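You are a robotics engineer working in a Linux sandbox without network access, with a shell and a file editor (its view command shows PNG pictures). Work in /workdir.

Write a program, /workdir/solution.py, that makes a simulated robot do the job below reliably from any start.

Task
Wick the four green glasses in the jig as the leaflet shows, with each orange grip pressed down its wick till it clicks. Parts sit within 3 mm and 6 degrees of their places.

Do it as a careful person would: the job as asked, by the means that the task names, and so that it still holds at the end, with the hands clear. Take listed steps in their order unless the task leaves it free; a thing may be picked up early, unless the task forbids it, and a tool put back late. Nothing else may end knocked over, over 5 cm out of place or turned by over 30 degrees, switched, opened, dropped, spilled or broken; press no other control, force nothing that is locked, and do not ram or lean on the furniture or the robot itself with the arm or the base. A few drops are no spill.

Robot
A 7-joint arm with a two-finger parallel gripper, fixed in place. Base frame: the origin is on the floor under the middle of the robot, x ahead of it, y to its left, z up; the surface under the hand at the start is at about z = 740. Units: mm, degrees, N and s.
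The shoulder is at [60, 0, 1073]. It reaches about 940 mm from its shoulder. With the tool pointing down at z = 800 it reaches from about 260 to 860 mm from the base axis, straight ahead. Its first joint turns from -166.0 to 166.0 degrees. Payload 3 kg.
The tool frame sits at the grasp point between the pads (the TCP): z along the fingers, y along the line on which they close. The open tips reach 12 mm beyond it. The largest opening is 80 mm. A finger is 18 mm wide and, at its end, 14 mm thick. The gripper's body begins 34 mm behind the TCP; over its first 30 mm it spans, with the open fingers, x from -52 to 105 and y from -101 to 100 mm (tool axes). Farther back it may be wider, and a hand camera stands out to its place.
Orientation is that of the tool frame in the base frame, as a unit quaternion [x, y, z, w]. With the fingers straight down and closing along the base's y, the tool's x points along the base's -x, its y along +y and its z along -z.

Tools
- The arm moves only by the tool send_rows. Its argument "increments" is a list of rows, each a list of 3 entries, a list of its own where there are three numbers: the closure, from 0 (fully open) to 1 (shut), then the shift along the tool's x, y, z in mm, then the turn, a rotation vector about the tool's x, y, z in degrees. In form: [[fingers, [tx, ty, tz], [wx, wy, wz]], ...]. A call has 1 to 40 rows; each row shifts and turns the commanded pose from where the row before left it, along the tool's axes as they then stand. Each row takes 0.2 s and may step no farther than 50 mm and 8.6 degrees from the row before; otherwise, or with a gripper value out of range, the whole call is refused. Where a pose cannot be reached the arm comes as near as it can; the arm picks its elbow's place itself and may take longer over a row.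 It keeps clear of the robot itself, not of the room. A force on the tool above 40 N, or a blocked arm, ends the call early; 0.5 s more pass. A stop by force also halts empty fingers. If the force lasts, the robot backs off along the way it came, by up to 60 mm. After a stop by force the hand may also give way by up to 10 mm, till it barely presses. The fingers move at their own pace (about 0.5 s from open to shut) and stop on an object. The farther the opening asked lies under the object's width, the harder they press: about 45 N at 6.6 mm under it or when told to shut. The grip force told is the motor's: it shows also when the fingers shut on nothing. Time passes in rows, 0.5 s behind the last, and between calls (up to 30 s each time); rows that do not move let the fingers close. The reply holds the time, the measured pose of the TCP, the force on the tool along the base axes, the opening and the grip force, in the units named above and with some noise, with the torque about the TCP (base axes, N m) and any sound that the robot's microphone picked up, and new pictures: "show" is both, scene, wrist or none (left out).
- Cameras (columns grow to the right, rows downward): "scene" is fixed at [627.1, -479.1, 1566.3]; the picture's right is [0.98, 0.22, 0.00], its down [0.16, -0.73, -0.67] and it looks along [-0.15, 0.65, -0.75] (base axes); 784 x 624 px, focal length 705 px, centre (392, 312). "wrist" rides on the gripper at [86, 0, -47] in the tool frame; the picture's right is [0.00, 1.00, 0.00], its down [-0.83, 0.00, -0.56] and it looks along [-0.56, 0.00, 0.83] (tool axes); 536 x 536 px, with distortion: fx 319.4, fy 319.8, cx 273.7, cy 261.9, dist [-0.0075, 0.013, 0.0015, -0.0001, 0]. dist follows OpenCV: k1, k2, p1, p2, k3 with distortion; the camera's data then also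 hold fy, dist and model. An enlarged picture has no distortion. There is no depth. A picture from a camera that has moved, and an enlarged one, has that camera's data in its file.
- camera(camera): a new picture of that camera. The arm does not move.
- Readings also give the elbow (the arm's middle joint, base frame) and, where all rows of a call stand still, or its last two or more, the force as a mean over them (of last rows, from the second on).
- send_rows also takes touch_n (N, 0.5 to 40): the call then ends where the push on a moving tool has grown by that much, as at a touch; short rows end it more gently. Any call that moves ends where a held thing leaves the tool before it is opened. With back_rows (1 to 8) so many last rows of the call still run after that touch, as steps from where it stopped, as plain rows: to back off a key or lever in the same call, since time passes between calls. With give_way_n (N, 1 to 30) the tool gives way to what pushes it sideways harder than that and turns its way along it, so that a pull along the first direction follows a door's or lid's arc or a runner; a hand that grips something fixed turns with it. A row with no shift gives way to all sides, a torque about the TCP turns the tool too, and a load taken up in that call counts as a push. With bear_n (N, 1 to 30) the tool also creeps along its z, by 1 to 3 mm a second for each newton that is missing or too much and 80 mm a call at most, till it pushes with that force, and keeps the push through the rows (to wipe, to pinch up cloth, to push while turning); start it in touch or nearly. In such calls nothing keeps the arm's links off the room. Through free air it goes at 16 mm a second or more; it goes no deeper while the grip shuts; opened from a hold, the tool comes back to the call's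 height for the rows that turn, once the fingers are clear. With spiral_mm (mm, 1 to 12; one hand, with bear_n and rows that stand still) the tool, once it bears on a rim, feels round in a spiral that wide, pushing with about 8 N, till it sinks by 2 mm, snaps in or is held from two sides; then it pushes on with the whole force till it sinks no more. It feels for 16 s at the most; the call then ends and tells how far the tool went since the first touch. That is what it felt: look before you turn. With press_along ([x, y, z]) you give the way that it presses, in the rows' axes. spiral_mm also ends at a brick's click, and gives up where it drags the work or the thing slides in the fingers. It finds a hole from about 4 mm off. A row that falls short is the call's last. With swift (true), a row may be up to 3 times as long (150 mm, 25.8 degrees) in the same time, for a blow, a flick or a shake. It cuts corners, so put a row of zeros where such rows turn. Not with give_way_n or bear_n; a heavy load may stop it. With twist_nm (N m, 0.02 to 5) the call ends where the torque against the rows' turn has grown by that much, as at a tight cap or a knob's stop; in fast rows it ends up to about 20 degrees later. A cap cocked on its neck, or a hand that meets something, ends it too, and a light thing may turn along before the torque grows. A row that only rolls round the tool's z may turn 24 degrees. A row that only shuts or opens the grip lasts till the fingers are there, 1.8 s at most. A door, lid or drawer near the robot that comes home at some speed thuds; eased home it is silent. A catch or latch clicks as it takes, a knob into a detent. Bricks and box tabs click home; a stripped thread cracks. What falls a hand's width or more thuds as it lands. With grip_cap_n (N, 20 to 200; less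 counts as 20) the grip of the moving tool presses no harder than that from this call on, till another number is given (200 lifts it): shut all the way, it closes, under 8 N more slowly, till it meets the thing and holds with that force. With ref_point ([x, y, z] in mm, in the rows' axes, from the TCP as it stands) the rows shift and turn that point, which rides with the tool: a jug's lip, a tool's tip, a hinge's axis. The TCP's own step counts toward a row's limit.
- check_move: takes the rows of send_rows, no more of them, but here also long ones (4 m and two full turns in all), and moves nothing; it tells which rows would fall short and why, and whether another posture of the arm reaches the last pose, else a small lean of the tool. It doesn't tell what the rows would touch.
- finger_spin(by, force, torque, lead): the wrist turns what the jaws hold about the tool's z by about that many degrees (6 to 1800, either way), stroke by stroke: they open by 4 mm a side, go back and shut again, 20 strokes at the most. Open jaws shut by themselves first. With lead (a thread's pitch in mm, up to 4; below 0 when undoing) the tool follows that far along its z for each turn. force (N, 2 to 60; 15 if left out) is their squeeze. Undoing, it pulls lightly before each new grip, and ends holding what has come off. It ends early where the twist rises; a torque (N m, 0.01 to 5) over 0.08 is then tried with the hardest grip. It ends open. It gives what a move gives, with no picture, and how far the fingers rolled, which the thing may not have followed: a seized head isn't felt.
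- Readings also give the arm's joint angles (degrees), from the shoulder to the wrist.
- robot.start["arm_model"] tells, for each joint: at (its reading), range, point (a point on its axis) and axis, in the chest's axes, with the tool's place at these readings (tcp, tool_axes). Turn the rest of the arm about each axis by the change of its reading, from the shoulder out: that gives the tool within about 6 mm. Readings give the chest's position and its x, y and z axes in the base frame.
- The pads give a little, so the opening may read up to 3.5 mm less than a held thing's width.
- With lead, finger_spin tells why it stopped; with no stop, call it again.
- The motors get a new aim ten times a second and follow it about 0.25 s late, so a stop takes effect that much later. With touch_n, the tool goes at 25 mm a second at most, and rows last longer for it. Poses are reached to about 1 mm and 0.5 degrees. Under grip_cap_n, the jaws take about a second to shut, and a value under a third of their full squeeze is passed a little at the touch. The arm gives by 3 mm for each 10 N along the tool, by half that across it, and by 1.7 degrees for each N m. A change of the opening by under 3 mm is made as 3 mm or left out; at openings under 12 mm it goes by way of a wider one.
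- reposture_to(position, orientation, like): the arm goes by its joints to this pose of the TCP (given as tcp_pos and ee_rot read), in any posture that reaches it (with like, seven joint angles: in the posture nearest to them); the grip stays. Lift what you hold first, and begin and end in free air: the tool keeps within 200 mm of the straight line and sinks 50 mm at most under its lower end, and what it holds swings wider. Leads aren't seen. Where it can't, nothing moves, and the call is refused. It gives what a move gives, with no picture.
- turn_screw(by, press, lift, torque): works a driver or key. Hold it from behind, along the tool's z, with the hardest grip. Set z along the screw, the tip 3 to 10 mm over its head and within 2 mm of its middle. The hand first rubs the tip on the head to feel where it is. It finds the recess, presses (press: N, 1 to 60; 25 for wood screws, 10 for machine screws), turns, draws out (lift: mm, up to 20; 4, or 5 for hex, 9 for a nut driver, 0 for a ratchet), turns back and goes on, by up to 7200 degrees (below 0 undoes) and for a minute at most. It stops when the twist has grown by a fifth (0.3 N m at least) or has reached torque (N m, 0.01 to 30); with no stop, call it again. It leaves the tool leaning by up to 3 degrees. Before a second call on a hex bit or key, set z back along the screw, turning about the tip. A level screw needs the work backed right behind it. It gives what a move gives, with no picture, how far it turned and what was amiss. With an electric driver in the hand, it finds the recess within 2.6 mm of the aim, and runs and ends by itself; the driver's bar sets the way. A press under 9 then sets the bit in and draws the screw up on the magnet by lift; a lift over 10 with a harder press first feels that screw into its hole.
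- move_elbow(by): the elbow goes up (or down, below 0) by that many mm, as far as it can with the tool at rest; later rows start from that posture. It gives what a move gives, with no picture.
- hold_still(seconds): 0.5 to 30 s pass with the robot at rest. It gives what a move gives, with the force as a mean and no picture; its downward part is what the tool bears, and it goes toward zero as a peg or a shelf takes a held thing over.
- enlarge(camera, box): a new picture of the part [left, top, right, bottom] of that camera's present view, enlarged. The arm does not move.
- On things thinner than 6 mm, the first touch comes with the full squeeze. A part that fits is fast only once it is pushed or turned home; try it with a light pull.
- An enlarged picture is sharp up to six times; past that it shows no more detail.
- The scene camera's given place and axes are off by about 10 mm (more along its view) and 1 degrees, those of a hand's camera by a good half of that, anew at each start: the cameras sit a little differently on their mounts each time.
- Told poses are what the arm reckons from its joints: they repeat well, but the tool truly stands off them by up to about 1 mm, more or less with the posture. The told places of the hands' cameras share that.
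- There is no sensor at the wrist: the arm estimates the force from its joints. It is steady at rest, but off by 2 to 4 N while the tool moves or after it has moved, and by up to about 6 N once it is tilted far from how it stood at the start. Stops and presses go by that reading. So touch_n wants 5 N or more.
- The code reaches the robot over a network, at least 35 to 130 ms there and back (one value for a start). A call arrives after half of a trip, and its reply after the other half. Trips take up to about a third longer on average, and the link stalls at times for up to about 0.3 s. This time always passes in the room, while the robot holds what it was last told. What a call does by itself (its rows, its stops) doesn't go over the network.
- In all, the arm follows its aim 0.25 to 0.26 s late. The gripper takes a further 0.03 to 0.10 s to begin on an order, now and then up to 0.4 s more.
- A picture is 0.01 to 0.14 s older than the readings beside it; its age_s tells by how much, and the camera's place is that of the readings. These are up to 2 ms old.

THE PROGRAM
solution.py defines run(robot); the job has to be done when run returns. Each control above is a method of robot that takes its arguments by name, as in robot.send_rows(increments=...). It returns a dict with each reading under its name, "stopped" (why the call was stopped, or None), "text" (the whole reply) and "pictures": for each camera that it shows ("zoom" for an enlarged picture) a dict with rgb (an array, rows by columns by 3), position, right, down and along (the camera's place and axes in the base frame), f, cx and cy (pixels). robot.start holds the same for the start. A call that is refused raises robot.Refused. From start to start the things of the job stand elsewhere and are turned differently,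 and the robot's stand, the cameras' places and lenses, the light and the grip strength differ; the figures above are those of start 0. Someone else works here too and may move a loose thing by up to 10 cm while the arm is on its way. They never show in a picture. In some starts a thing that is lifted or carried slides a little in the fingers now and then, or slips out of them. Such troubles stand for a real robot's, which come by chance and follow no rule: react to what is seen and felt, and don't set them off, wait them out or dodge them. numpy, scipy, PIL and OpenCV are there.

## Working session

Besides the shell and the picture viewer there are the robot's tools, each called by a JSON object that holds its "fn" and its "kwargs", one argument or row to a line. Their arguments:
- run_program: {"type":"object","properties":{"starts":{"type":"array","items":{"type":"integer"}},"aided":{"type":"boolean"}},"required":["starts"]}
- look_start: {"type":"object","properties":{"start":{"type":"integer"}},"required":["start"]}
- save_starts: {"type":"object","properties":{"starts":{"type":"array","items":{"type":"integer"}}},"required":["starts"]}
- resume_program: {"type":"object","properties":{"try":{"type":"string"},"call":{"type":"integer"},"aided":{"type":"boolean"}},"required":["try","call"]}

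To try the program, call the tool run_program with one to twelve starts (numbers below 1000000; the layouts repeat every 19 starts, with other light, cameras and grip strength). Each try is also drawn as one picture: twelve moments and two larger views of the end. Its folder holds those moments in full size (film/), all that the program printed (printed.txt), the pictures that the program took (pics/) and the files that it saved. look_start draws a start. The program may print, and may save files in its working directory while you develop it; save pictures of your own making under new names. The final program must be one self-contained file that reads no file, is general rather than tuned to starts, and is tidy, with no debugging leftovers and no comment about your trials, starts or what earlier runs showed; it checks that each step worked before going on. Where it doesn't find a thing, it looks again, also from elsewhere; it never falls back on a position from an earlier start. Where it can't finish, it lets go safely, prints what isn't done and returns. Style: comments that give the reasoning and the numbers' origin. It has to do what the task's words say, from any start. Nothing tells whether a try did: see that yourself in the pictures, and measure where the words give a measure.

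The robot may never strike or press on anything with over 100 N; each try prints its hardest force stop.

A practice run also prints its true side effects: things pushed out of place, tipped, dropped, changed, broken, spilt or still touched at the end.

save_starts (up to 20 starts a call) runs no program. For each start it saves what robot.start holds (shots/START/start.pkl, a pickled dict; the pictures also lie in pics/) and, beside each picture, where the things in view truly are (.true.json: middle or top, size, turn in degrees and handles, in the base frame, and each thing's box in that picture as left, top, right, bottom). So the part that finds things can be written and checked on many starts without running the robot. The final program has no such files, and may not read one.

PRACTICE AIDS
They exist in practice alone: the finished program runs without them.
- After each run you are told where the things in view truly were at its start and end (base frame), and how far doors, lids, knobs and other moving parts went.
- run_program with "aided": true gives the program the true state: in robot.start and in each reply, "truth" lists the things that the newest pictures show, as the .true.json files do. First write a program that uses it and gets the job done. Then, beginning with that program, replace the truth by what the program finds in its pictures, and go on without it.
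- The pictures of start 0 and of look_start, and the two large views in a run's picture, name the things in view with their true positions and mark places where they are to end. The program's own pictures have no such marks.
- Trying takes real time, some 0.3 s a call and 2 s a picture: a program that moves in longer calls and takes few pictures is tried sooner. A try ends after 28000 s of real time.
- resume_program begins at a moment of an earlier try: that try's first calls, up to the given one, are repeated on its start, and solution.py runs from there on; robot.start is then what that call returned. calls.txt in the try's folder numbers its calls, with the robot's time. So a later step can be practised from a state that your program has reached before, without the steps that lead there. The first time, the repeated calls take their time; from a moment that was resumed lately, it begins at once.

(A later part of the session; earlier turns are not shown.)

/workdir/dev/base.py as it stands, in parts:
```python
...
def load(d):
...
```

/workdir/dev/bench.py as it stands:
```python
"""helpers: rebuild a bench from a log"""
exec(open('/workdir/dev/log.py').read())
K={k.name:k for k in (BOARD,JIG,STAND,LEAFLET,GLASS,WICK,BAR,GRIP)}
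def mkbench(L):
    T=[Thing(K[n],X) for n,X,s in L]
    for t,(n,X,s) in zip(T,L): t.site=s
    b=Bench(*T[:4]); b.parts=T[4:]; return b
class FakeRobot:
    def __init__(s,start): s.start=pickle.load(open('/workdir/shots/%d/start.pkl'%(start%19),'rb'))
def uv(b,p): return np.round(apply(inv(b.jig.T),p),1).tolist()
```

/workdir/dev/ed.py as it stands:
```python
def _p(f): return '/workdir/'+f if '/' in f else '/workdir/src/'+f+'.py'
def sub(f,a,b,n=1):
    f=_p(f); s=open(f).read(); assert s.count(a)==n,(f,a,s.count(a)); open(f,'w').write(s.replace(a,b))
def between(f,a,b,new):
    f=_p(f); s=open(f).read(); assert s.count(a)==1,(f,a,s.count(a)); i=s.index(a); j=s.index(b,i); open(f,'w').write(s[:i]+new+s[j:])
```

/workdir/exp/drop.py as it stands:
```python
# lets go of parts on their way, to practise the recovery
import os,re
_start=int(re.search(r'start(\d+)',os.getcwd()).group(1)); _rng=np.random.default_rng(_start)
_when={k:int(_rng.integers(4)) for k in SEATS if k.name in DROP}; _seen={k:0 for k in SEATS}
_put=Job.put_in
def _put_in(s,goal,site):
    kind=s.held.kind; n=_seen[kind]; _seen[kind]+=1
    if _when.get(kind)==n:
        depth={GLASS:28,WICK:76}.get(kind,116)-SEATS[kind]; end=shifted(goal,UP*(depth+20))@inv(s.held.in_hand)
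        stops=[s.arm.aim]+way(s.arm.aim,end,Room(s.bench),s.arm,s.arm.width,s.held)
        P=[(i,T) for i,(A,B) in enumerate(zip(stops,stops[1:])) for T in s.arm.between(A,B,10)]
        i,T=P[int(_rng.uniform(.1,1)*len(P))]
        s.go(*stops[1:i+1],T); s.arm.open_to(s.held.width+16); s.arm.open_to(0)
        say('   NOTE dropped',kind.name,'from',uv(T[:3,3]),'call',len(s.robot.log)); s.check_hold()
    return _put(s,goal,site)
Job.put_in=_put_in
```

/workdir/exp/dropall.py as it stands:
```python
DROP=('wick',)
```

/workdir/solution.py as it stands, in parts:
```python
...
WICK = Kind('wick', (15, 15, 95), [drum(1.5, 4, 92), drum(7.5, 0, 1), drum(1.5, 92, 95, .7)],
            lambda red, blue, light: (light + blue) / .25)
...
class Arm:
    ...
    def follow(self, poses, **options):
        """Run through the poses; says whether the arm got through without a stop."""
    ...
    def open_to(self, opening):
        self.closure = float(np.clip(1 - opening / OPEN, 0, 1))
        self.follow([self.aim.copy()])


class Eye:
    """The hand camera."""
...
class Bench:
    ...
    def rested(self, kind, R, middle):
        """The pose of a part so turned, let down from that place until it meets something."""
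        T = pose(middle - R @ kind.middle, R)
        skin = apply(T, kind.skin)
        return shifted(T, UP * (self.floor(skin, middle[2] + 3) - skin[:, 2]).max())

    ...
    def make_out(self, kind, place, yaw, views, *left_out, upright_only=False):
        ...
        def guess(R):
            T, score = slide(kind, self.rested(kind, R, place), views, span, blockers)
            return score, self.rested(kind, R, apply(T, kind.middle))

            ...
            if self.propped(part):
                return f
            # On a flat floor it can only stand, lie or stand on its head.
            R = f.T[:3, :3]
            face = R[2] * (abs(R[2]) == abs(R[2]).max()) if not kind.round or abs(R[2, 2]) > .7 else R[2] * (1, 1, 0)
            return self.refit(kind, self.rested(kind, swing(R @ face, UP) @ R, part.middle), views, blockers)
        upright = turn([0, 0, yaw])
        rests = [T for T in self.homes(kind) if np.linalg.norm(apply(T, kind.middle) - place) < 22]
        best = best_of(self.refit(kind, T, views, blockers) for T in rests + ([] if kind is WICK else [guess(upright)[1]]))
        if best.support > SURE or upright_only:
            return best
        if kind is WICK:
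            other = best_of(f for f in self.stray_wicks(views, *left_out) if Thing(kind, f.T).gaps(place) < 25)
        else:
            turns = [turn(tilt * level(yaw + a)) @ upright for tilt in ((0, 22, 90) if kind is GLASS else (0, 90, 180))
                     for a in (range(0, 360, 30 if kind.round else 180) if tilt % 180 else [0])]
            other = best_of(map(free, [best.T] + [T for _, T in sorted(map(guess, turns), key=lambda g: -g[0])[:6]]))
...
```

```bash
cd /workdir; grep -A32 "NOTE dropped" runs/026_start68/steps.txt | cut -c1-220; echo; grep -A30 "NOTE dropped" runs/026_start61/steps.txt | cut -c1-220
```

```text
   NOTE dropped wick from [12, -42, 926.0] call 162
  !! advance the wick slipped out of the fingers | t 323.2 tcp [11, -41, 926.2] w 0.0
LOOK ROUND [11, -41, 926.2] v42 call 164
   inspect True wick [9, -101, 755.6] v48 sup 0.97 [0.98 0.98 0.96] err [ 0.9 -0.6 -0.4] tilt 94.1/94
count wick missing 0 [([229, -60, 804.3], 0, None), ([273, -60, 804.3], 0, None), ([-122, 1, 819.3], 0, 0), ([9, -101, 755.6], 94, None)]
PICK wick [229, -60, 804.3] tilt 0 hand [2, 0, 0] along 6 open 19.0 site 1 [47, 0, 0] skew 0 cost 0.3 call 184
      fit#21 wick v49 sup 1.00 moved [0.7 0.1 0. ] 0.1deg err [ 1.3 -0.8 -0.7] tilt 0.1/0
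   width 2.0 27.3
      tab v50 [ 1.11  0.22 -0.  ] true z 846.0 0
      fit#22 glass v50 sup 0.80 moved [-0.5 -0.3 -0. ] 0.0deg err [-0.2 -1.  -1.2] tilt 0.1/0
   touch 6 above goal 5.9 F [-0.8  1.1  1. ]  
      tab v51 [-0.26 -1.84  0.01] true z 775.0 1
      fit#23 wick v54 sup 1.00 moved [ 0.8 -0.6  0. ] 0.2deg err [ 0.6 -0.6 -0.7] tilt 0.2/0
PICK wick [273, -60, 804.3] tilt 0 hand [19, 0, 0] along 6 open 19.0 site 2 [33, 0, 0] skew 0 cost 0.3 call 203
      fit#24 wick v55 sup 1.00 moved [ 0.1 -0.  -0. ] 0.1deg err [ 0.9 -0.2 -0.7] tilt 0.1/0
   width 2.0 27.1
      tab v56 [ 0.65 -1.09 -0.  ] true z 846.0 0
      fit#25 glass v56 sup 0.65 moved [0.4 0.1 0. ] 0.0deg err [ 0.9 -0.6 -0.8] tilt 0.1/0
   touch 6 above goal 4.1 F [-0.1  0.8  2.1]  
      tab v57 [-0.05 -0.55  0.  ] true z 773.0 0
      fit#26 wick v60 sup 1.00 moved [-0.1 -0.1  0. ] 0.1deg err [ 0.9 -0.7 -0.7] tilt 0.1/0
PICK wick [9, -101, 755.6] tilt 94 hand [49, -27, 0] along -22 open 19.0 site None [60, 68, 0] skew 0 cost 12.8 call 222
      fit#27 wick v61 sup 1.00 moved [ 0.1  0.2 -0.1] 0.1deg err [ 1.  -0.4 -0.5] tilt 94.0/94
   width 1.1 26.9
   PUT DOWN [-259, -125, 750.8] tilt 0
   touch 7 above goal 3.8 F [ 2.8 -1.8  4.7]  
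   inspect False wick [-142, -669, 47.5] v64 sup 0.00 [] err [-302.  -469.  -751.5] tilt 0.0/0
  !! put_down the wick is not where it was left | t 494.2 tcp [-223, -113, 938.5] w 11.3
LOOK ROUND [-260, -125, 799.1] v65 call 242
   inspect False wick [-247, -119, 792.1] v71 sup 0.47 [0.05 0.67 0.7 ] err [12.8 -6.1 -6.9] tilt 19.8/0
count wick missing 0 [([-122, 1, 819.3], 0, 0), ([-39, 0, 819.3], 0, 1), ([41, 1, 819.3], 0, 2), ([-260, -123, 799.4], 0, None)]
PICK wick [-260, -123, 799.4] tilt 0 hand [59, 0, 0] along 6 open 19.0 site 3 [29, 0, 0] skew 0 cost 0.3 call 265
      fit#28 wick v72 sup 0.97 moved [ 0.  -0.1 -0. ] 0.1deg err [ 0.7 -0.1  0.4] tilt 0.3/0

   NOTE dropped wick from [27, -11, 956.9] call 170
  !! advance the wick slipped out of the fingers | t 359.6 tcp [27, -11, 957.0] w 0.0
LOOK ROUND [27, -11, 957.0] v51 call 172
   NOTE block moved jig [0.68 0.1  0.  ] err [ 0.2  0.2 -0.6] tilt 0.0/0
count wick missing 0 [([361, -60, 804.9], 0, None), ([229, -60, 804.9], 0, None), ([-124, 0, 820.0], 0, 0), ([317, -62, 804.9], 1, None)]
PICK wick [361, -60, 804.9] tilt 0 hand [-1, 0, 0] along 6 open 19.0 site 1 [44, 0, 0] skew 0 cost 0.3 call 183
      fit#21 wick v55 sup 1.00 moved [-0.2 -0.3 -0. ] 0.1deg err [-0.4 -0.2 -0.1] tilt 0.1/0
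   width 1.9 22.6
      tab v56 [-0.29  0.45  0.  ] true z 845.0 0
      fit#22 glass v56 sup 0.78 moved [-0.6  0.1 -0. ] 0.0deg err [ 0.9  0.1 -0.6] tilt 0.1/0
   touch 6 above goal 5.0 F [-1.6 -0.2  0.2]  
      tab v57 [-0.74  0.66  0.01] true z 773.0 0
      fit#23 wick v60 sup 0.99 moved [-0.8 -1.   0. ] 0.2deg err [ 0.1 -0.  -0. ] tilt 0.2/0
PICK wick [229, -60, 804.9] tilt 0 hand [17, 0, 0] along 6 open 19.0 site 2 [32, 0, 0] skew 0 cost 0.3 call 205
      fit#24 wick v61 sup 1.00 moved [ 0.5 -0.2 -0. ] 0.1deg err [ 0.7  0.5 -0.1] tilt 0.0/0
   width 1.9 23.3
      tab v62 [ 0.16  0.07 -0.  ] true z 847.0 0
      fit#25 glass v62 sup 0.72 moved [-0.2  0.4 -0. ] 0.0deg err [ 0.8  0.2 -0.7] tilt 0.1/0
   touch 6 above goal 8.8 F [0.  0.5 0.7]  
      tab v63 None true z 779.0 6
      fit#26 wick v66 sup 0.79 moved [-0.5  1.9 -0. ] 2.0deg err [-1.7 -2.  -2.1] tilt 2.0/19
PICK wick [317, -62, 804.9] tilt 0 hand [3, -1, -1] along 6 open 19.0 site 3 [33, 0, 0] skew 0 cost 0.4 call 224
      fit#27 wick v67 sup 0.04 moved [-0.   0.7  0. ] 0.0deg err [ 149.3 -238.5  -16.1] tilt 0.9/5
  !! pick the wick is not where it was | t 473.7 tcp [317, -63, 890.8] w 18.9
LOOK ROUND [317, -62, 804.9] v68 call 228
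   inspect False wick [317, -60, 804.9] v74 sup 0.02 [0.02 0.02 0.02] err [ 150.5 -237.8  -16.1] tilt 0.1/5
   inspect False wick [-39, -3, 771.4] v77 sup 0.53 [0.56 0.   0.51] err [  0.6  -1.8 -48.6] tilt 25.9/0
   inspect True wick [41, 6, 821.8] v80 sup 0.66 [0.43 0.94 0.58] err [ 2.6 -0.9 -0.2] tilt 18.3/19
count wick missing 0 [([-124, 0, 820.0], 0, 0), ([-41, -2, 820.0], 0, 1), ([39, 2, 819.9], 2, 2), ([41, 6, 821.8], 18, None)]
PICK wick [41, 6, 821.8] tilt 18 hand [36, 3, 5] along 11 open 19.0 site 3 [21, -15, 0] skew 0 cost 5.9 call 272
      fit#28 wick v81 sup 0.70 moved [ 0.1 -0.   0. ] 0.4deg err [ 2.8 -1.  -0.2] tilt 18.3/19
```

```bash
cd /workdir; grep -n "grip_cap" -r exp runs/*/solution.py | head -5; python3 - <<'E'
exec(open('/workdir/dev/ed.py').read())
sub('40_bench',"rests + ([] if kind is WICK else [guess(upright)[1]]))","rests + [self.rested(kind, upright, place) if kind is WICK else guess(upright)[1]])")
sub('30_arm',"""        self.follow([self.aim.copy()])


class Eye""","""        # The cap lies above the grip's full 45 N; it only halves the pace at which the jaws meet the part.
        self.follow([self.aim.copy()], grip_cap_n=60)


class Eye""")
E
echo "DROP=('bar','grip')" > exp/dropall.py; python3 build.py exp/dbg.py exp/dropall.py exp/drop.py; cat src/20_view.py
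```

```text
# ---------------------------------------------------------------- pictures

class View:
    """An enlarged (so undistorted) hand-camera picture and the place it was taken from."""

    def __init__(self, picture, eye, opening):
        self.rgb, self.eye_unit = picture['rgb'], eye
        self.f = float(picture['f'])
        # The told centre counts from the picture's corner; arrays count from the first pixel's middle.
        self.centre = np.array([picture['cx'], picture['cy']], float) - .5
        self.told = camera_pose(picture)
        self.tool = self.told @ inv(eye.told_mount)
        self.hand = [(self.tool, np.vstack([finger_boxes(opening) + np.array([[-.7], [.7]]), BODY_BOXES[:1]]))]
        self.update()

    def update(self):
        """Take over the camera's latest calibration."""
        self.pose = self.told @ self.eye_unit.fix
        self.eye = self.pose[:3, 3]
        self.smooth = cv2.GaussianBlur(self.rgb.astype(np.float32), (0, 0), .8)
        log = np.log(self.smooth + 4) - np.log(self.eye_unit.grey + 4).astype(np.float32)
        self.tones = (log[..., 0] - log[..., 1], log[..., 2] - log[..., 1], log[..., 1])
        self.maps = {}

    def rated(self, measure):
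        """The picture under one of a kind's measures."""
        if measure not in self.maps:
            self.maps[measure] = measure(*self.tones).astype(np.float32)
        return self.maps[measure]

    def scale(self, points):
        """Millimetres per pixel at these points."""
        return np.maximum((np.asarray(points, float) - self.eye) @ self.pose[:3, 2], 1.) / self.f

    def pixels(self, points):
        c = (np.asarray(points, float) - self.eye) @ self.pose[:3, :3]
        return self.centre + self.f * c[..., :2] / np.maximum(c[..., 2:], 1.)

    def rays(self, pixels):
        d = (np.asarray(pixels, float) - self.centre) / self.f
        return np.concatenate([d, np.ones_like(d[..., :1])], -1) @ self.pose[:3, :3].T

    def sees(self, points, blockers=(), border=2.):
        """Which points lie in the picture, hidden neither by the hand nor by a blocker's box."""
        points = np.asarray(points, float)
        px = self.pixels(points)
        seen = ((px >= border) & (px <= np.array(self.rgb.shape[1::-1]) - 1 - border)).all(-1)
        seen[seen] = in_sight(self.eye, points[seen], [*self.hand, *blockers])
        return seen

    def at_height(self, points, z):
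        """Where the lines of sight to these points cross that height."""
        return self.eye + (points - self.eye) * (z - self.eye[2]) / (points[..., 2:] - self.eye[2])


def in_sight(eye, points, blockers):
    """Which points no box hides from the eye. A blocker is a pose and its boxes."""
    free = np.ones(len(points), bool)
    for T, boxes in blockers:
        start, way = apply(inv(T), eye), (points - eye) @ T[:3, :3]
        way[way == 0] = 1e-9
        for low, high in boxes:
            a, b = (low - start) / way, (high - start) / way
            enter, leave = np.minimum(a, b).max(-1), np.maximum(a, b).min(-1)
            free &= ~((enter < leave) & (enter < 1) & (leave > 0))
    return free


def camera_pose(picture):
    u, _, vt = np.linalg.svd(np.array([picture['right'], picture['down'], picture['along']], float).T)
    return pose(picture['position'], u @ vt)


def sample(image, pixels):
    pixels = np.asarray(pixels, np.float32)
    return cv2.remap(image, pixels[..., 0], pixels[..., 1], cv2.INTER_LINEAR, borderMode=cv2.BORDER_REPLICATE)


def calibrate(views):
    """How the hand camera truly sits against its told place, and the scene points that tell it.

    Rays to the same detail from two poses have to meet. The unknowns are the mount's six errors and,
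    held near zero, each view's own six (the arm's reckoning: about 0.3 mm and 0.04 degrees).
    """
    sift = cv2.SIFT_create(1500, contrastThreshold=.015)
    found = []
    for view in views:
        keys, marks = sift.detectAndCompute(cv2.cvtColor(view.rgb, cv2.COLOR_RGB2GRAY), None)
        # OpenCV's SIFT reports places a quarter of a pixel too far right and down.
        d = (np.array([key.pt for key in keys]).reshape(-1, 2) - .25 - view.centre) / view.f
        found.append((np.column_stack([d, np.ones(len(d))]), marks))
    rows = []
    for i, j in itertools.combinations(range(len(views)), 2):
        if min(len(found[i][0]), len(found[j][0])) > 2:
            rows += [(i, j, *found[i][0][a.queryIdx], *found[j][0][a.trainIdx])
                     for a, b in cv2.BFMatcher().knnMatch(found[i][1], found[j][1], k=2)
                     if a.distance < .7 * b.distance]
    pairs = np.array(rows).reshape(-1, 8)
    told = np.array([view.told for view in views])
    spread = np.array([8.] * 3 + [.8] * 3 + ([.3] * 3 + [.04] * 3) * len(views))

    def meet(x, pairs):
        x = x.reshape(-1, 6)
        errors = np.tile(np.eye(4), (len(x), 1, 1))
        errors[:, :3, :3], errors[:, :3, 3] = turn(x[:, 3:]), x[:, :3]
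        cameras = told @ errors[0] @ errors[1:]
        A, B = cameras[pairs[:, 0].astype(int)], cameras[pairs[:, 1].astype(int)]
        a = np.einsum('nij,nj->ni', A[:, :3, :3], pairs[:, 2:5])
        b = np.einsum('nij,nj->ni', B[:, :3, :3], pairs[:, 5:8])
        base, normal = B[:, :3, 3] - A[:, :3, 3], np.cross(a, b)
        square = (normal ** 2).sum(1) + 1e-12
        far_a = (np.cross(base, b) * normal).sum(1) / square
        far_b = (np.cross(base, a) * normal).sum(1) / square
        miss = (normal * base).sum(1) / np.sqrt(square) * views[0].f / (np.hypot(far_a, far_b) + 1e-6)
        return miss, np.minimum(far_a, far_b), A[:, :3, 3] + a * far_a[:, None]

    x, good = np.zeros(len(spread)), pairs
    for limit, usual in ((18, 2.), (2, .3), (1, .25)):          # pixels
        miss, far, _ = meet(x, pairs)
        good = pairs[(abs(miss) < limit) & (far > 120) & (far < 2000)]
        if len(good) < 150:
            return None

        def cost(x):
            e = meet(x, good)[0] / usual
            return np.concatenate([np.sign(e) * np.sqrt(np.log1p(e * e)), x / spread])
        x = least_squares(cost, x, x_scale=spread, max_nfev=15).x
    miss, _, points = meet(x, good)
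    return pose(x[:3], turn(x[3:6])), points[abs(miss) < .5]
```

{"fn": "run_program", "kwargs": {
  "starts": [69,70,71,72],
  "aided": true
}}

```text
start 69: the program ran to its end; ended at 1763 s after 946 calls; force stops 0; side effects: none; picture: runs/027_start69/film.png
truly, at the start (base frame, mm): wicking jig middle [502.0, 231.0, 766.0], turned -45.0 degrees; candle glass middle [251.0, 380.0, 783.0], turned 26.0 degrees; candle glass middle [483.0, 387.0, 783.0], turned 9.0 degrees; candle glass middle [293.0, 526.0, 783.0], turned -133.0 degrees; candle glass middle [192.0, 305.0, 783.0], turned 178.0 degrees; waxed wick middle [622.0, 26.0, 805.0], turned -45.0 degrees; waxed wick middle [653.0, -5.0, 805.0], turned -45.0 degrees; waxed wick middle [684.0, -36.0, 805.0], turned -45.0 degrees; waxed wick middle [715.0, -67.0, 805.0], turned -45.0 degrees; centring bar middle [675.0, 72.0, 759.0], turned 41.0 degrees; centring bar middle [651.0, 221.0, 759.0], turned 126.0 degrees; centring bar middle [585.0, -26.0, 759.0], turned 159.0 degrees; centring bar middle [530.0, 64.0, 759.0], turned 163.0 degrees; wick grip middle [331.0, 188.0, 760.0], turned -57.0 degrees; wick grip middle [403.0, 83.0, 760.0], turned 78.0 degrees; wick grip middle [484.0, -4.0, 760.0], turned -21.0 degrees
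truly, at the end (base frame, mm): wicking jig middle [502.0, 231.0, 766.0], turned -45.0 degrees; candle glass middle [415.0, 318.0, 797.0], turned 12.0 degrees; candle glass middle [589.0, 143.0, 797.0], turned -32.0 degrees; candle glass middle [473.0, 259.0, 797.0], turned 167.0 degrees; candle glass middle [531.0, 202.0, 797.0], turned 118.0 degrees; waxed wick middle [415.0, 319.0, 820.0], turned 19.0 degrees; waxed wick middle [472.0, 258.0, 820.0], turned -31.0 degrees; waxed wick middle [532.0, 202.0, 820.0], turned -49.0 degrees; waxed wick middle [590.0, 143.0, 820.0], turned -3.0 degrees; centring bar middle [532.0, 202.0, 830.0], turned 45.0 degrees; centring bar middle [589.0, 143.0, 830.0], turned 47.0 degrees; centring bar middle [507.0, 132.0, 769.0], turned -174.0 degrees; centring bar middle [415.0, 319.0, 830.0], turned 46.0 degrees; wick grip middle [590.0, 143.0, 845.0], turned -48.0 degrees; wick grip middle [537.0, 153.0, 787.0], turned 45.0 degrees; wick grip middle [532.0, 202.0, 845.0], turned 10.0 degrees
Not done: pocket 2 lacks its bar.

start 70: the program ran to its end; ended at 1054 s after 478 calls; force stops 0; side effects: none; picture: runs/027_start70/film.png
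truly, at the start (base frame, mm): wicking jig middle [502.0, 301.0, 766.0], turned -45.0 degrees; candle glass middle [228.0, 380.0, 783.0], turned 129.0 degrees; candle glass middle [301.0, 549.0, 783.0], turned 126.0 degrees; candle glass middle [154.0, 423.0, 783.0], turned 10.0 degrees; candle glass middle [397.0, 565.0, 783.0], turned 121.0 degrees; waxed wick middle [622.0, 97.0, 805.0], turned -45.0 degrees; waxed wick middle [653.0, 66.0, 805.0], turned -45.0 degrees; waxed wick middle [684.0, 35.0, 805.0], turned -45.0 degrees; waxed wick middle [715.0, 4.0, 805.0], turned -45.0 degrees; centring bar middle [639.0, 281.0, 759.0], turned 106.0 degrees; centring bar middle [733.0, 278.0, 748.0], turned -43.0 degrees; centring bar middle [706.0, 139.0, 759.0], turned -111.0 degrees; centring bar middle [661.0, -9.0, 759.0], turned -53.0 degrees; wick grip middle [511.0, 437.0, 760.0], turned 62.0 degrees; wick grip middle [421.0, 215.0, 760.0], turned -148.0 degrees; wick grip middle [605.0, -40.0, 760.0], turned 127.0 degrees
truly, at the end (base frame, mm): wicking jig middle [502.0, 301.0, 766.0], turned -45.0 degrees; candle glass middle [415.0, 387.0, 797.0], turned 68.0 degrees; candle glass middle [474.0, 330.0, 797.0], turned 50.0 degrees; candle glass middle [532.0, 272.0, 797.0], turned -76.0 degrees; candle glass middle [590.0, 215.0, 797.0], turned 60.0 degrees; waxed wick middle [532.0, 272.0, 820.0], turned -34.0 degrees; waxed wick middle [589.0, 215.0, 820.0], turned -53.0 degrees; waxed wick middle [416.0, 388.0, 820.0], turned -17.0 degrees; waxed wick middle [474.0, 330.0, 820.0], turned -31.0 degrees; centring bar middle [589.0, 215.0, 830.0], turned -135.0 degrees; centring bar middle [417.0, 387.0, 830.0], turned 44.0 degrees; centring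 bar middle [532.0, 273.0, 830.0], turned -135.0 degrees; centring bar middle [474.0, 330.0, 830.0], turned -135.0 degrees; wick grip middle [416.0, 388.0, 845.0], turned 48.0 degrees; wick grip middle [474.0, 330.0, 845.0], turned -149.0 degrees; wick grip middle [589.0, 215.0, 845.0], turned 150.0 degrees

start 71: the program ran to its end; ended at 1689 s after 813 calls; force stops 0; side effects: none; picture: runs/027_start71/film.png
truly, at the start (base frame, mm): wicking jig middle [537.0, 407.0, 766.0], turned -45.0 degrees; candle glass middle [239.0, 477.0, 783.0], turned 157.0 degrees; candle glass middle [351.0, 590.0, 783.0], turned -69.0 degrees; candle glass middle [187.0, 558.0, 783.0], turned -84.0 degrees; candle glass middle [425.0, 698.0, 783.0], turned -171.0 degrees; waxed wick middle [657.0, 203.0, 805.0], turned -45.0 degrees; waxed wick middle [688.0, 172.0, 805.0], turned -45.0 degrees; waxed wick middle [719.0, 141.0, 805.0], turned -45.0 degrees; waxed wick middle [750.0, 110.0, 805.0], turned -45.0 degrees; centring bar middle [728.0, 280.0, 759.0], turned 45.0 degrees; centring bar middle [555.0, 243.0, 759.0], turned 67.0 degrees; centring bar middle [846.0, 206.0, 759.0], turned 3.0 degrees; centring bar middle [686.0, 112.0, 759.0], turned -42.0 degrees; wick grip middle [409.0, 383.0, 760.0], turned -161.0 degrees; wick grip middle [442.0, 327.0, 760.0], turned 62.0 degrees; wick grip middle [564.0, 163.0, 760.0], turned -41.0 degrees
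truly, at the end (base frame, mm): wicking jig middle [538.0, 407.0, 766.0], turned -45.0 degrees; candle glass middle [566.0, 379.0, 797.0], turned 96.0 degrees; candle glass middle [509.0, 437.0, 797.0], turned -82.0 degrees; candle glass middle [625.0, 321.0, 797.0], turned -151.0 degrees; candle glass middle [451.0, 495.0, 797.0], turned -172.0 degrees; waxed wick middle [452.0, 496.0, 820.0], turned -13.0 degrees; waxed wick middle [509.0, 437.0, 820.0], turned -31.0 degrees; waxed wick middle [566.0, 379.0, 820.0], turned -27.0 degrees; waxed wick middle [625.0, 322.0, 820.0], turned -41.0 degrees; centring bar middle [625.0, 322.0, 830.0], turned -132.0 degrees; centring bar middle [566.0, 379.0, 830.0], turned 45.0 degrees; centring bar middle [510.0, 437.0, 830.0], turned 45.0 degrees; centring bar middle [452.0, 495.0, 830.0], turned 46.0 degrees; wick grip middle [415.0, 422.0, 759.0], turned -3.0 degrees; wick grip middle [566.0, 379.0, 845.0], turned 61.0 degrees; wick grip middle [452.0, 496.0, 845.0], turned -11.0 degrees
Not done: pocket 2 lacks its grip.

start 72: the program ran to its end; ended at 732 s after 366 calls; force stops 0; side effects: none; picture: runs/027_start72/film.png
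truly, at the start (base frame, mm): wicking jig middle [528.0, 308.0, 766.0], turned -43.0 degrees; candle glass middle [395.0, 574.0, 783.0], turned -125.0 degrees; candle glass middle [198.0, 417.0, 783.0], turned -38.0 degrees; candle glass middle [324.0, 619.0, 783.0], turned 3.0 degrees; candle glass middle [283.0, 287.0, 783.0], turned -155.0 degrees; waxed wick middle [622.0, 97.0, 805.0], turned -45.0 degrees; waxed wick middle [653.0, 66.0, 805.0], turned -45.0 degrees; waxed wick middle [684.0, 35.0, 805.0], turned -45.0 degrees; waxed wick middle [715.0, 4.0, 805.0], turned -45.0 degrees; centring bar middle [496.0, 194.0, 759.0], turned 136.0 degrees; centring bar middle [727.0, 140.0, 759.0], turned 45.0 degrees; centring bar middle [761.0, 106.0, 759.0], turned 45.0 degrees; centring bar middle [795.0, 72.0, 759.0], turned 45.0 degrees; wick grip middle [334.0, 252.0, 760.0], turned 118.0 degrees; wick grip middle [549.0, 419.0, 760.0], turned 124.0 degrees; wick grip middle [438.0, 160.0, 760.0], turned -46.0 degrees
truly, at the end (base frame, mm): wicking jig middle [528.0, 308.0, 766.0], turned -43.0 degrees; candle glass middle [498.0, 336.0, 797.0], turned 143.0 degrees; candle glass middle [558.0, 281.0, 797.0], turned -119.0 degrees; candle glass middle [619.0, 225.0, 797.0], turned -55.0 degrees; candle glass middle [438.0, 392.0, 797.0], turned -151.0 degrees; waxed wick middle [439.0, 392.0, 820.0], turned -25.0 degrees; waxed wick middle [620.0, 226.0, 820.0], turned -38.0 degrees; waxed wick middle [499.0, 336.0, 820.0], turned 10.0 degrees; waxed wick middle [558.0, 281.0, 820.0], turned -33.0 degrees; centring bar middle [558.0, 281.0, 830.0], turned 48.0 degrees; centring bar middle [499.0, 336.0, 830.0], turned -131.0 degrees; centring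 bar middle [439.0, 392.0, 830.0], turned 49.0 degrees; centring bar middle [620.0, 226.0, 830.0], turned 49.0 degrees; wick grip middle [620.0, 226.0, 845.0], turned 105.0 degrees; wick grip middle [558.0, 281.0, 845.0], turned 143.0 degrees; wick grip middle [439.0, 392.0, 845.0], turned -14.0 degrees
```

```bash
cd /workdir; for s in 69 71; do echo == $s; sed -n '/NOTE dropped/,$p' runs/027_start$s/steps.txt | grep -v "fit#\|touch\|width\|tab v" | cut -c1-190 | awk '!(/inspect/ && ++n>22)' | head -64; done
```

```text
== 69
   NOTE dropped bar from [73, -64, 907.2] call 295
  !! advance the bar slipped out of the fingers | t 549.6 tcp [73, -64, 906.9] w 0.0
LOOK ROUND [73, -64, 906.9] v73 call 297
count bar missing 1 [([137, -96, 758.0], 0, None), ([234, 11, 758.1], 0, None), ([66, 75, 757.8], 0, None)]
SWEEP v77
   inspect False bar [229, 1, 769.5] v87 sup 0.42 [0.81 0.27 0.14] err [-10.6  -2.7  10.5] tilt 25.2/0
count bar missing 1 [([137, -96, 758.0], 0, None), ([234, 11, 758.1], 0, None), ([66, 75, 757.8], 0, None)]
PICK bar [137, -96, 758.0] tilt 0 hand [73, 0, 0] along 0 open 80.0 site 0 [-45, 0, 0] skew 0 cost 4.4 call 342
PICK bar [234, 11, 758.1] tilt 0 hand [41, 23, 0] along 24 open 32.0 site 2 [45, 22, 0] skew 0 cost 7.6 call 357
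PICK bar [66, 75, 757.8] tilt 0 hand [36, 30, 0] along 0 open 80.0 site 3 [-45, 30, 0] skew 0 cost 11.3 call 372
  !! advance no bar is to be had | t 733.8 tcp [125, 2, 898.6] w 80.0
SWEEP v97
   inspect True wick [-40, 1, 819.5] v107 sup 0.99 [0.98 0.99 1.  ] err [ 0.5  0.5 -0.5] tilt 0.2/0
   inspect True glass [-41, 1, 795.9] v110 sup 0.72 [0.68 0.73 0.73] err [-0.5  0.2 -1.1] tilt 0.1/0
   inspect False bar [71, -68, 781.2] v113 sup 0.29 [0.52 0.19 0.15] err [-4.4 -0.8 11.2] tilt 0.0/26
   inspect False bar [65, -63, 779.7] v116 sup 0.31 [0.27 0.62 0.06] err [-4.5  6.9  9.7] tilt 10.2/26
   inspect False bar [39, -4, 844.0] v119 sup 0.32 [0.67 0.1  0.18] err [-7.  -2.3 14. ] tilt 173.8/0
   inspect False bar [95, -38, 783.3] v122 sup 0.24 [0.37 0.17 0.12] err [34.3  4.4 13.3] tilt 176.2/26
   inspect False bar [44, 9, 839.6] v125 sup 0.39 [0.14 0.56 0.4 ] err [6.1 3.2 9.6] tilt 171.5/0
   inspect False bar [92, -41, 785.1] v128 sup 0.19 [0.32 0.11 0.12] err [30.   3.7 15.1] tilt 0.0/26
   inspect False bar [-125, -8, 843.5] v131 sup 0.29 [0.5  0.29 0.09] err [-8.8 -7.1 13.5] tilt 0.0/0
count bar missing 1 [([-124, 4, 828.8], 0, 0), ([41, 3, 829.0], 0, 2), ([123, 1, 829.1], 0, 3)]
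  !! advance no bar is to be had | t 957.3 tcp [-85, -20, 971.0] w 80.0
SWEEP v132
   inspect True wick [-40, 1, 819.5] v142 sup 0.99 [1.   0.97 1.  ] err [ 0.4  0.5 -0.5] tilt 0.2/0
   inspect True glass [-41, 1, 795.7] v145 sup 0.70 [0.68 0.72 0.68] err [-0.4  0.3 -1.3] tilt 0.1/0
   inspect False bar [71, -69, 781.3] v148 sup 0.27 [0.51 0.18 0.12] err [-4.4 -0.8 11.3] tilt 0.0/26
   inspect False bar [-124, 4, 828.8] v151 sup 0.86 [0.92 0.79 0.88] err [-0.2  0.5 -1.2] tilt 0.0/0
   inspect False bar [73, -66, 786.2] v154 sup 0.27 [0.53 0.04 0.25] err [-0.7 -0.8 16.2] tilt 88.3/26
   inspect False bar [72, -67, 785.6] v157 sup 0.31 [0.6  0.28 0.03] err [-2.6 -1.2 15.6] tilt 89.5/26
   inspect False bar [96, -36, 785.2] v160 sup 0.23 [0.34 0.14 0.18] err [36.1  4.8 15.2] tilt 165.8/26
   inspect False bar [39, -20, 843.0] v163 sup 0.25 [0.51 0.11 0.12] err [-18.  -13.6  13. ] tilt 175.9/0
   inspect False bar [45, 8, 838.4] v166 sup 0.47 [0.23 0.47 0.62] err [6.8 1.7 8.4] tilt 7.0/0
count bar missing 1 [([-124, 4, 828.8], 0, 0), ([41, 3, 829.0], 0, 2), ([123, 1, 829.1], 0, 3)]
  !! advance no bar is to be had | t 1191.9 tcp [76, 46, 970.6] w 80.0
SWEEP v167
   inspect True wick [-40, 1, 819.5] v177 sup 1.00 [0.99 1.   1.  ] err [ 0.4  0.6 -0.5] tilt 0.1/0
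   inspect True glass [-40, 1, 795.8] v180 sup 0.71 [0.74 0.73 0.66] err [-0.1 -0.2 -1.2] tilt 0.1/0
   inspect False bar [79, -72, 781.0] v183 sup 0.22 [0.15 0.03 0.47] err [-1.1 -9.2 11. ] tilt 0.0/26
count bar missing 1 [([-124, 4, 828.8], 0, 0), ([41, 3, 829.0], 0, 2), ([123, 1, 829.1], 0, 3)]
  !! advance no bar is to be had | t 1342.8 tcp [120, -75, 914.0] w 80.0
SWEEP v193
count bar missing 1 [([-124, 4, 828.8], 0, 0), ([41, 3, 829.0], 0, 2), ([123, 1, 829.1], 0, 3)]
PICK grip [308, 106, 759.0] tilt 0 hand [14, 0, 0] along 0 open 31.0 site 0 [58, 0, 0] skew 0 cost 4.5 call 856
PICK grip [153, -178, 759.3] tilt 0 hand [-4, 0, 0] along 0 open 31.0 site 2 [27, 0, 0] skew 0 cost 5.1 call 871
PICK grip [34, -172, 759.3] tilt 0 hand [15, 8, 0] along 0 open 31.0 site 3 [45, 7, 0] skew 0 cost 5.1 call 883
   HEARD thud 1635.6
   NOTE dropped grip from [109, -25, 902.9] call 891
  !! advance the grip slipped out of the fingers | t 1636.6 tcp [110, -25, 903.6] w 0.0
LOOK ROUND [110, -25, 903.6] v235 call 893
count bar missing 0 [([-124, 4, 828.7], 0, 0), ([41, 3, 829.0], 0, 2), ([123, 1, 829.1], 0, 3), ([-307, 71, 758.5], 0, None)]
count grip missing 0 [([-91, -149, 758.9], 0, None), ([-124, 4, 843.9], 0, 0), ([42, 3, 844.0], 0, 2), ([79, -28, 786.2], 90, None)]
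PICK grip [-91, -149, 758.9] tilt 0 hand [32, 0, 0] along 0 open 31.0 site 3 [17, 0, 0] skew 0 cost 5.1 call 922
LOOK ROUND [0, 0, 765.0] v248 call 934
== 71
   NOTE dropped bar from [190, 29, 907.0] call 286
  !! advance the bar slipped out of the fingers | t 556.4 tcp [190, 29, 907.4] w 0.0
LOOK ROUND [190, 29, 907.4] v75 call 288
   inspect True bar [207, 8, 759.4] v81 sup 0.81 [0.87 0.74 0.82] err [-0.1  0.9 -0.6] tilt 90.0/90
count bar missing 0 [([-123, 1, 829.3], 0, 0), ([-40, 1, 829.6], 0, 1), ([41, 0, 829.5], 0, 2), ([207, 8, 759.4], 90, None)]
PICK bar [207, 8, 759.4] tilt 89 hand [9, 0, 0] along 12 open 22.0 site None [30, 0, 0] skew 0 cost 47.4 call 311
   PUT DOWN [74, -144, 759.5] tilt 90
   inspect True bar [80, -145, 760.1] v85 sup 0.94 [0.98 0.86 0.97] err [-0.1  0.5  0.1] tilt 90.0/90
PICK bar [80, -145, 760.1] tilt 90 hand [-60, 45, 0] along 0 open 80.0 site None [30, -30, 0] skew 0 cost 16.0 call 326
   PUT DOWN [80, -147, 757.5] tilt 14
  !! go the bar slipped out of the fingers | t 703.1 tcp [81, -147, 838.7] w 0.0
LOOK ROUND [81, -147, 838.7] v87 call 334
count bar missing 0 [([-123, 1, 829.3], 0, 0), ([-40, 1, 829.6], 0, 1), ([41, 0, 829.5], 0, 2), ([90, -148, 756.4], 0, None)]
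PICK bar [90, -148, 756.4] tilt 0 hand [-37, 0, 0] along 0 open 80.0 site 3 [-45, 0, 0] skew 0 cost 3.3 call 342
  !! put_in the bar would not go in | t 760.5 tcp [123, -1, 889.0] w 71.6
   REPLAN site 3 [-45, 1, 0] call 356
  !! put_in the bar would not go in | t 774.0 tcp [123, 0, 889.0] w 71.6
   REPLAN site 3 [-45, 1, 0] call 364
  !! put_in the bar would not go in | t 788.2 tcp [122, -1, 888.3] w 71.3
   REPLAN site None [30, 0, 0] call 372
   PUT DOWN [81, -145, 751.7] tilt 0
   inspect True bar [80, -145, 758.9] v97 sup 0.88 [0.89 0.86 0.88] err [-0.5  0.9 -0.1] tilt 179.9/180
PICK bar [80, -145, 758.9] tilt 179 hand [30, -30, 0] along 0 open 80.0 site None [-150, 45, 0] skew 0 cost 60.2 call 385
   PUT DOWN [-321, -152, 766.9] tilt 105
   inspect True bar [-319, -148, 759.5] v101 sup 0.78 [0.78 0.8  0.78] err [-0.2  0.7 -0.5] tilt 90.0/90
PICK bar [-319, -148, 759.5] tilt 89 hand [30, 45, 0] along 0 open 80.0 site None [60, -30, 0] skew 0 cost 15.8 call 408
   PUT DOWN [-199, -148, 757.5] tilt 14
   inspect True bar [-199, -147, 758.5] v105 sup 0.97 [0.94 1.   0.98] err [-0.5  0.2 -0.5] tilt 0.0/0
PICK bar [-199, -147, 758.5] tilt 0 hand [60, 0, 0] along 0 open 80.0 site 3 [-45, 0, 0] skew 0 cost 3.1 call 429
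PICK grip [153, 124, 759.7] tilt 0 hand [61, 0, 0] along 0 open 31.0 site 3 [32, 0, 0] skew 0 cost 4.4 call 441
PICK grip [-74, -109, 759.2] tilt 0 hand [47, 0, 0] along 0 open 31.0 site 0 [48, 0, 0] skew 0 cost 4.4 call 454
   HEARD thud 1038.5
   NOTE dropped grip from [-106, -36, 901.2] call 462
  !! advance the grip slipped out of the fingers | t 1039.6 tcp [-106, -38, 900.6] w 0.0
LOOK ROUND [-106, -38, 900.6] v113 call 464
count grip missing 0 [([192, -155, 759.3], 0, None), ([-11, -125, 759.6], 0, None), ([123, 1, 844.5], 0, 3), ([426, 119, 747.4], 0, None)]
PICK grip [192, -155, 759.3] tilt 0 hand [18, 0, 0] along 0 open 31.0 site 0 [48, 0, 0] skew 0 cost 4.4 call 484
PICK grip [-11, -125, 759.6] tilt 0 hand [43, 0, 0] along 0 open 31.0 site 2 [42, 0, 0] skew 0 cost 5.1 call 496
  !! advance no grip is to be had | t 1129.0 tcp [41, 1, 903.9] w 27.0
SWEEP v123
   inspect True bar [-40, 1, 829.3] v133 sup 0.77 [0.77 0.82 0.73] err [-0.2  1.  -0.7] tilt 0.1/0
   inspect True wick [-40, 0, 820.0] v136 sup 0.87 [0.93 0.61 1.  ] err [0.  0.1 0. ] tilt 0.4/0
   inspect True glass [-40, 0, 796.7] v139 sup 0.79 [0.77 0.74 0.84] err [-0.   0.2 -0.3] tilt 0.1/0
   inspect False grip [408, 119, 752.8] v142 sup 0.07 [0.04 0.02 0.16] err [ 344.6 -174.8  -92.2] tilt 93.2/0
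   inspect False grip [367, -66, 790.9] v145 sup 0.11 [0.   0.06 0.27] err [ 184.9 -276.5  -54.1] tilt 0.0/0
   inspect False grip [319, -62, 787.6] v148 sup 0.17 [0.11 0.1  0.3 ] err [ 153.  -240.   -57.4] tilt 90.0/0
   inspect True grip [-97, -77, 758.9] v151 sup 0.74 [0.83 0.59 0.81] err [-0.1  0.7 -0.1] tilt 90.0/90
count grip missing 0 [([123, 1, 844.5], 0, 3), ([-123, 2, 844.5], 0, 0), ([41, 0, 844.5], 0, 2), ([-97, -77, 758.9], 90, None)]
  !! advance no grip is to be had | t 1303.8 tcp [-131, -83, 896.6] w 79.9
SWEEP v152
   inspect True bar [-40, 1, 829.3] v162 sup 0.70 [0.52 0.76 0.82] err [-0.1  0.9 -0.7] tilt 0.0/0
   inspect True wick [-41, 0, 820.0] v165 sup 0.92 [0.92 0.84 0.98] err [-0.2  0.4  0. ] tilt 0.2/0
   inspect True glass [-40, 1, 796.6] v168 sup 0.75 [0.67 0.73 0.86] err [ 0.6  0.8 -0.4] tilt 0.2/0
   inspect True grip [-97, -76, 758.9] v171 sup 0.76 [0.83 0.67 0.77] err [ 0.1  0.9 -0.1] tilt 90.0/90
  !! advance no grip is to be had | t 1431.0 tcp [-131, -82, 895.9] w 79.9
SWEEP v172
   inspect True bar [-40, 1, 829.4] v182 sup 0.75 [0.69 0.76 0.8 ] err [-0.1  0.9 -0.6] tilt 0.0/0
   inspect True wick [-41, 0, 820.0] v185 sup 0.90 [0.99 0.69 0.98] err [-0.1  0.3 -0. ] tilt 0.1/0
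   inspect True glass [-40, 1, 796.8] v188 sup 0.75 [0.77 0.63 0.84] err [ 0.6  0.4 -0.2] tilt 0.2/0
   inspect True grip [-97, -77, 759.1] v191 sup 0.76 [0.82 0.66 0.79] err [-0.1  0.9  0.1] tilt 90.0/90
  !! advance no grip is to be had | t 1544.3 tcp [-131, -82, 896.2] w 79.9
SWEEP v192
   inspect True bar [-40, 1, 829.3] v202 sup 0.76 [0.65 0.84 0.78] err [-0.   1.  -0.7] tilt 0.1/0
   inspect True wick [-40, 0, 819.9] v205 sup 0.93 [0.96 0.8  0.99] err [-0.2  0.1 -0.1] tilt 0.3/0
```

```bash
cd /workdir; N=12 python3 dev/sum.py 027_start70 027_start72; cat > /tmp/c.py <<'E'
exec(open('/workdir/dev/bench.py').read())
for d in ('026_start65','027_start72'):
    D=pickle.load(open('/workdir/runs/'+d+'/log.pkl','rb')); L=D['log']; prev=None; out=[]
    for i,(n,k,x) in enumerate(L):
        if n=='send_rows' and len(k['increments'])==1 and prev is not None: out.append((prev['gripper_width'],x['gripper_width'],x['gripper_force'],round(x['t']-prev['t'],1)))
        if 'tcp_pos' in x: prev=x
    print(d,out[:3],out[-8:])
E
python3 /tmp/c.py
```

```text
== 027_start70 picks 22
  PICK bar [112, 83, 758.3] tilt 0 hand [17, 15, 0] along 0 open 80.0 site 3 [-45, 15, 0] skew 0 cost 5.2 call 223
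      NOTE dropped bar from [119, 38, 908.4] call 231
      !! advance the bar slipped out of the fingers | t 466.2 tcp [119, 38, 908.4] w 0.0
  PICK bar [181, 147, 748.2] tilt 89 hand [47, 0, 0] along 0 open 80.0 site None [60, 0, 0] skew 0 cost 47.5 call 256
      PUT DOWN [-298, 49, 763.6] tilt 90
  PICK bar [116, 82, 760.1] tilt 89 hand [68, 22, 0] along 12 open 30.0 site None [60, 22, 0] skew 0 cost 50.2 call 272
      PUT DOWN [-287, -66, 763.6] tilt 90
  PICK bar [-280, -64, 760.0] tilt 90 hand [-31, 38, 0] along 0 open 80.0 site None [60, -30, 0] skew 0 cost 16.6 call 287
      PUT DOWN [-259, -147, 758.5] tilt 22
  PICK bar [-299, 57, 760.0] tilt 89 hand [60, 37, 0] along 0 open 80.0 site None [60, -30, 0] skew 0 cost 15.9 call 332
      PUT DOWN [-339, -107, 758.5] tilt 22
  PICK grip [59, -121, 759.3] tilt 0 hand [13, 0, 0] along 0 open 31.0 site 1 [43, 0, 0] skew 0 cost 4.4 call 399
      HEARD thud 913.9
      NOTE dropped grip from [59, -122, 891.7] call 410
      !! advance the grip slipped out of the fingers | t 914.9 tcp [59, -121, 892.0] w 0.0
      NOTE unwind [-80.1, 12.4, 100.9, 148.9, -21.2, 35.3, 26.1]
   VERDICT ok worst 2.2 
== 027_start72 picks 18
  PICK bar [309, 8, 758.8] tilt 0 hand [-45, 0, 0] along 0 open 80.0 site 0 [-42, 0, 0] skew 0 cost 3.2 call 199
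      !! see_held the bar has slid in the fingers | t 403.6 tcp [-122, 2, 906.2] w 71.2
  PICK bar [358, 5, 758.4] tilt 0 hand [-45, 0, 0] along 0 open 80.0 site 2 [-42, 0, 0] skew 0 cost 3.1 call 226
      NOTE dropped bar from [358, 5, 819.3] call 234
      !! advance the bar slipped out of the fingers | t 460.6 tcp [358, 5, 819.4] w 0.0
  PICK grip [239, -151, 759.7] tilt 0 hand [29, 0, 0] along 0 open 31.0 site 1 [47, 0, 0] skew 0 cost 4.5 call 314
      HEARD thud 644.9
      NOTE dropped grip from [230, -146, 901.7] call 322
      !! advance the grip slipped out of the fingers | t 645.9 tcp [230, -146, 901.5] w 0.0
   VERDICT ok worst 2.8 
026_start65 [(68.0, 51.1, 32.8, 1.5), (51.1, 65.2, 0.1, 1.0), (68.2, 51.3, 33.4, 1.6)] [(31.3, 12.8, 33.0, 1.0), (14.0, 27.0, 0.0, 1.5), (31.0, 13.0, 32.7, 1.1), (14.0, 27.2, 0.1, 1.0), (31.1, 13.1, 33.3, 1.0), (14.2, 27.2, 0.1, 1.0), (31.1, 13.0, 33.3, 1.1), (14.2, 27.2, 0.0, 1.0)]
027_start72 [(68.0, 52.0, 38.0, 1.5), (52.0, 66.0, 0.1, 1.0), (68.8, 51.8, 38.5, 1.5)] [(14.0, 26.0, 0.0, 0.8), (31.0, 12.4, 38.7, 1.0), (12.4, 28.4, 0.2, 1.0), (28.4, 0.0, 26.6, 1.0), (0.0, 80.0, 0.0, 1.2), (31.2, 12.4, 37.9, 1.0), (14.0, 26.0, 0.0, 1.0), (26.0, 26.0, 0.2, 1.5)]
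```

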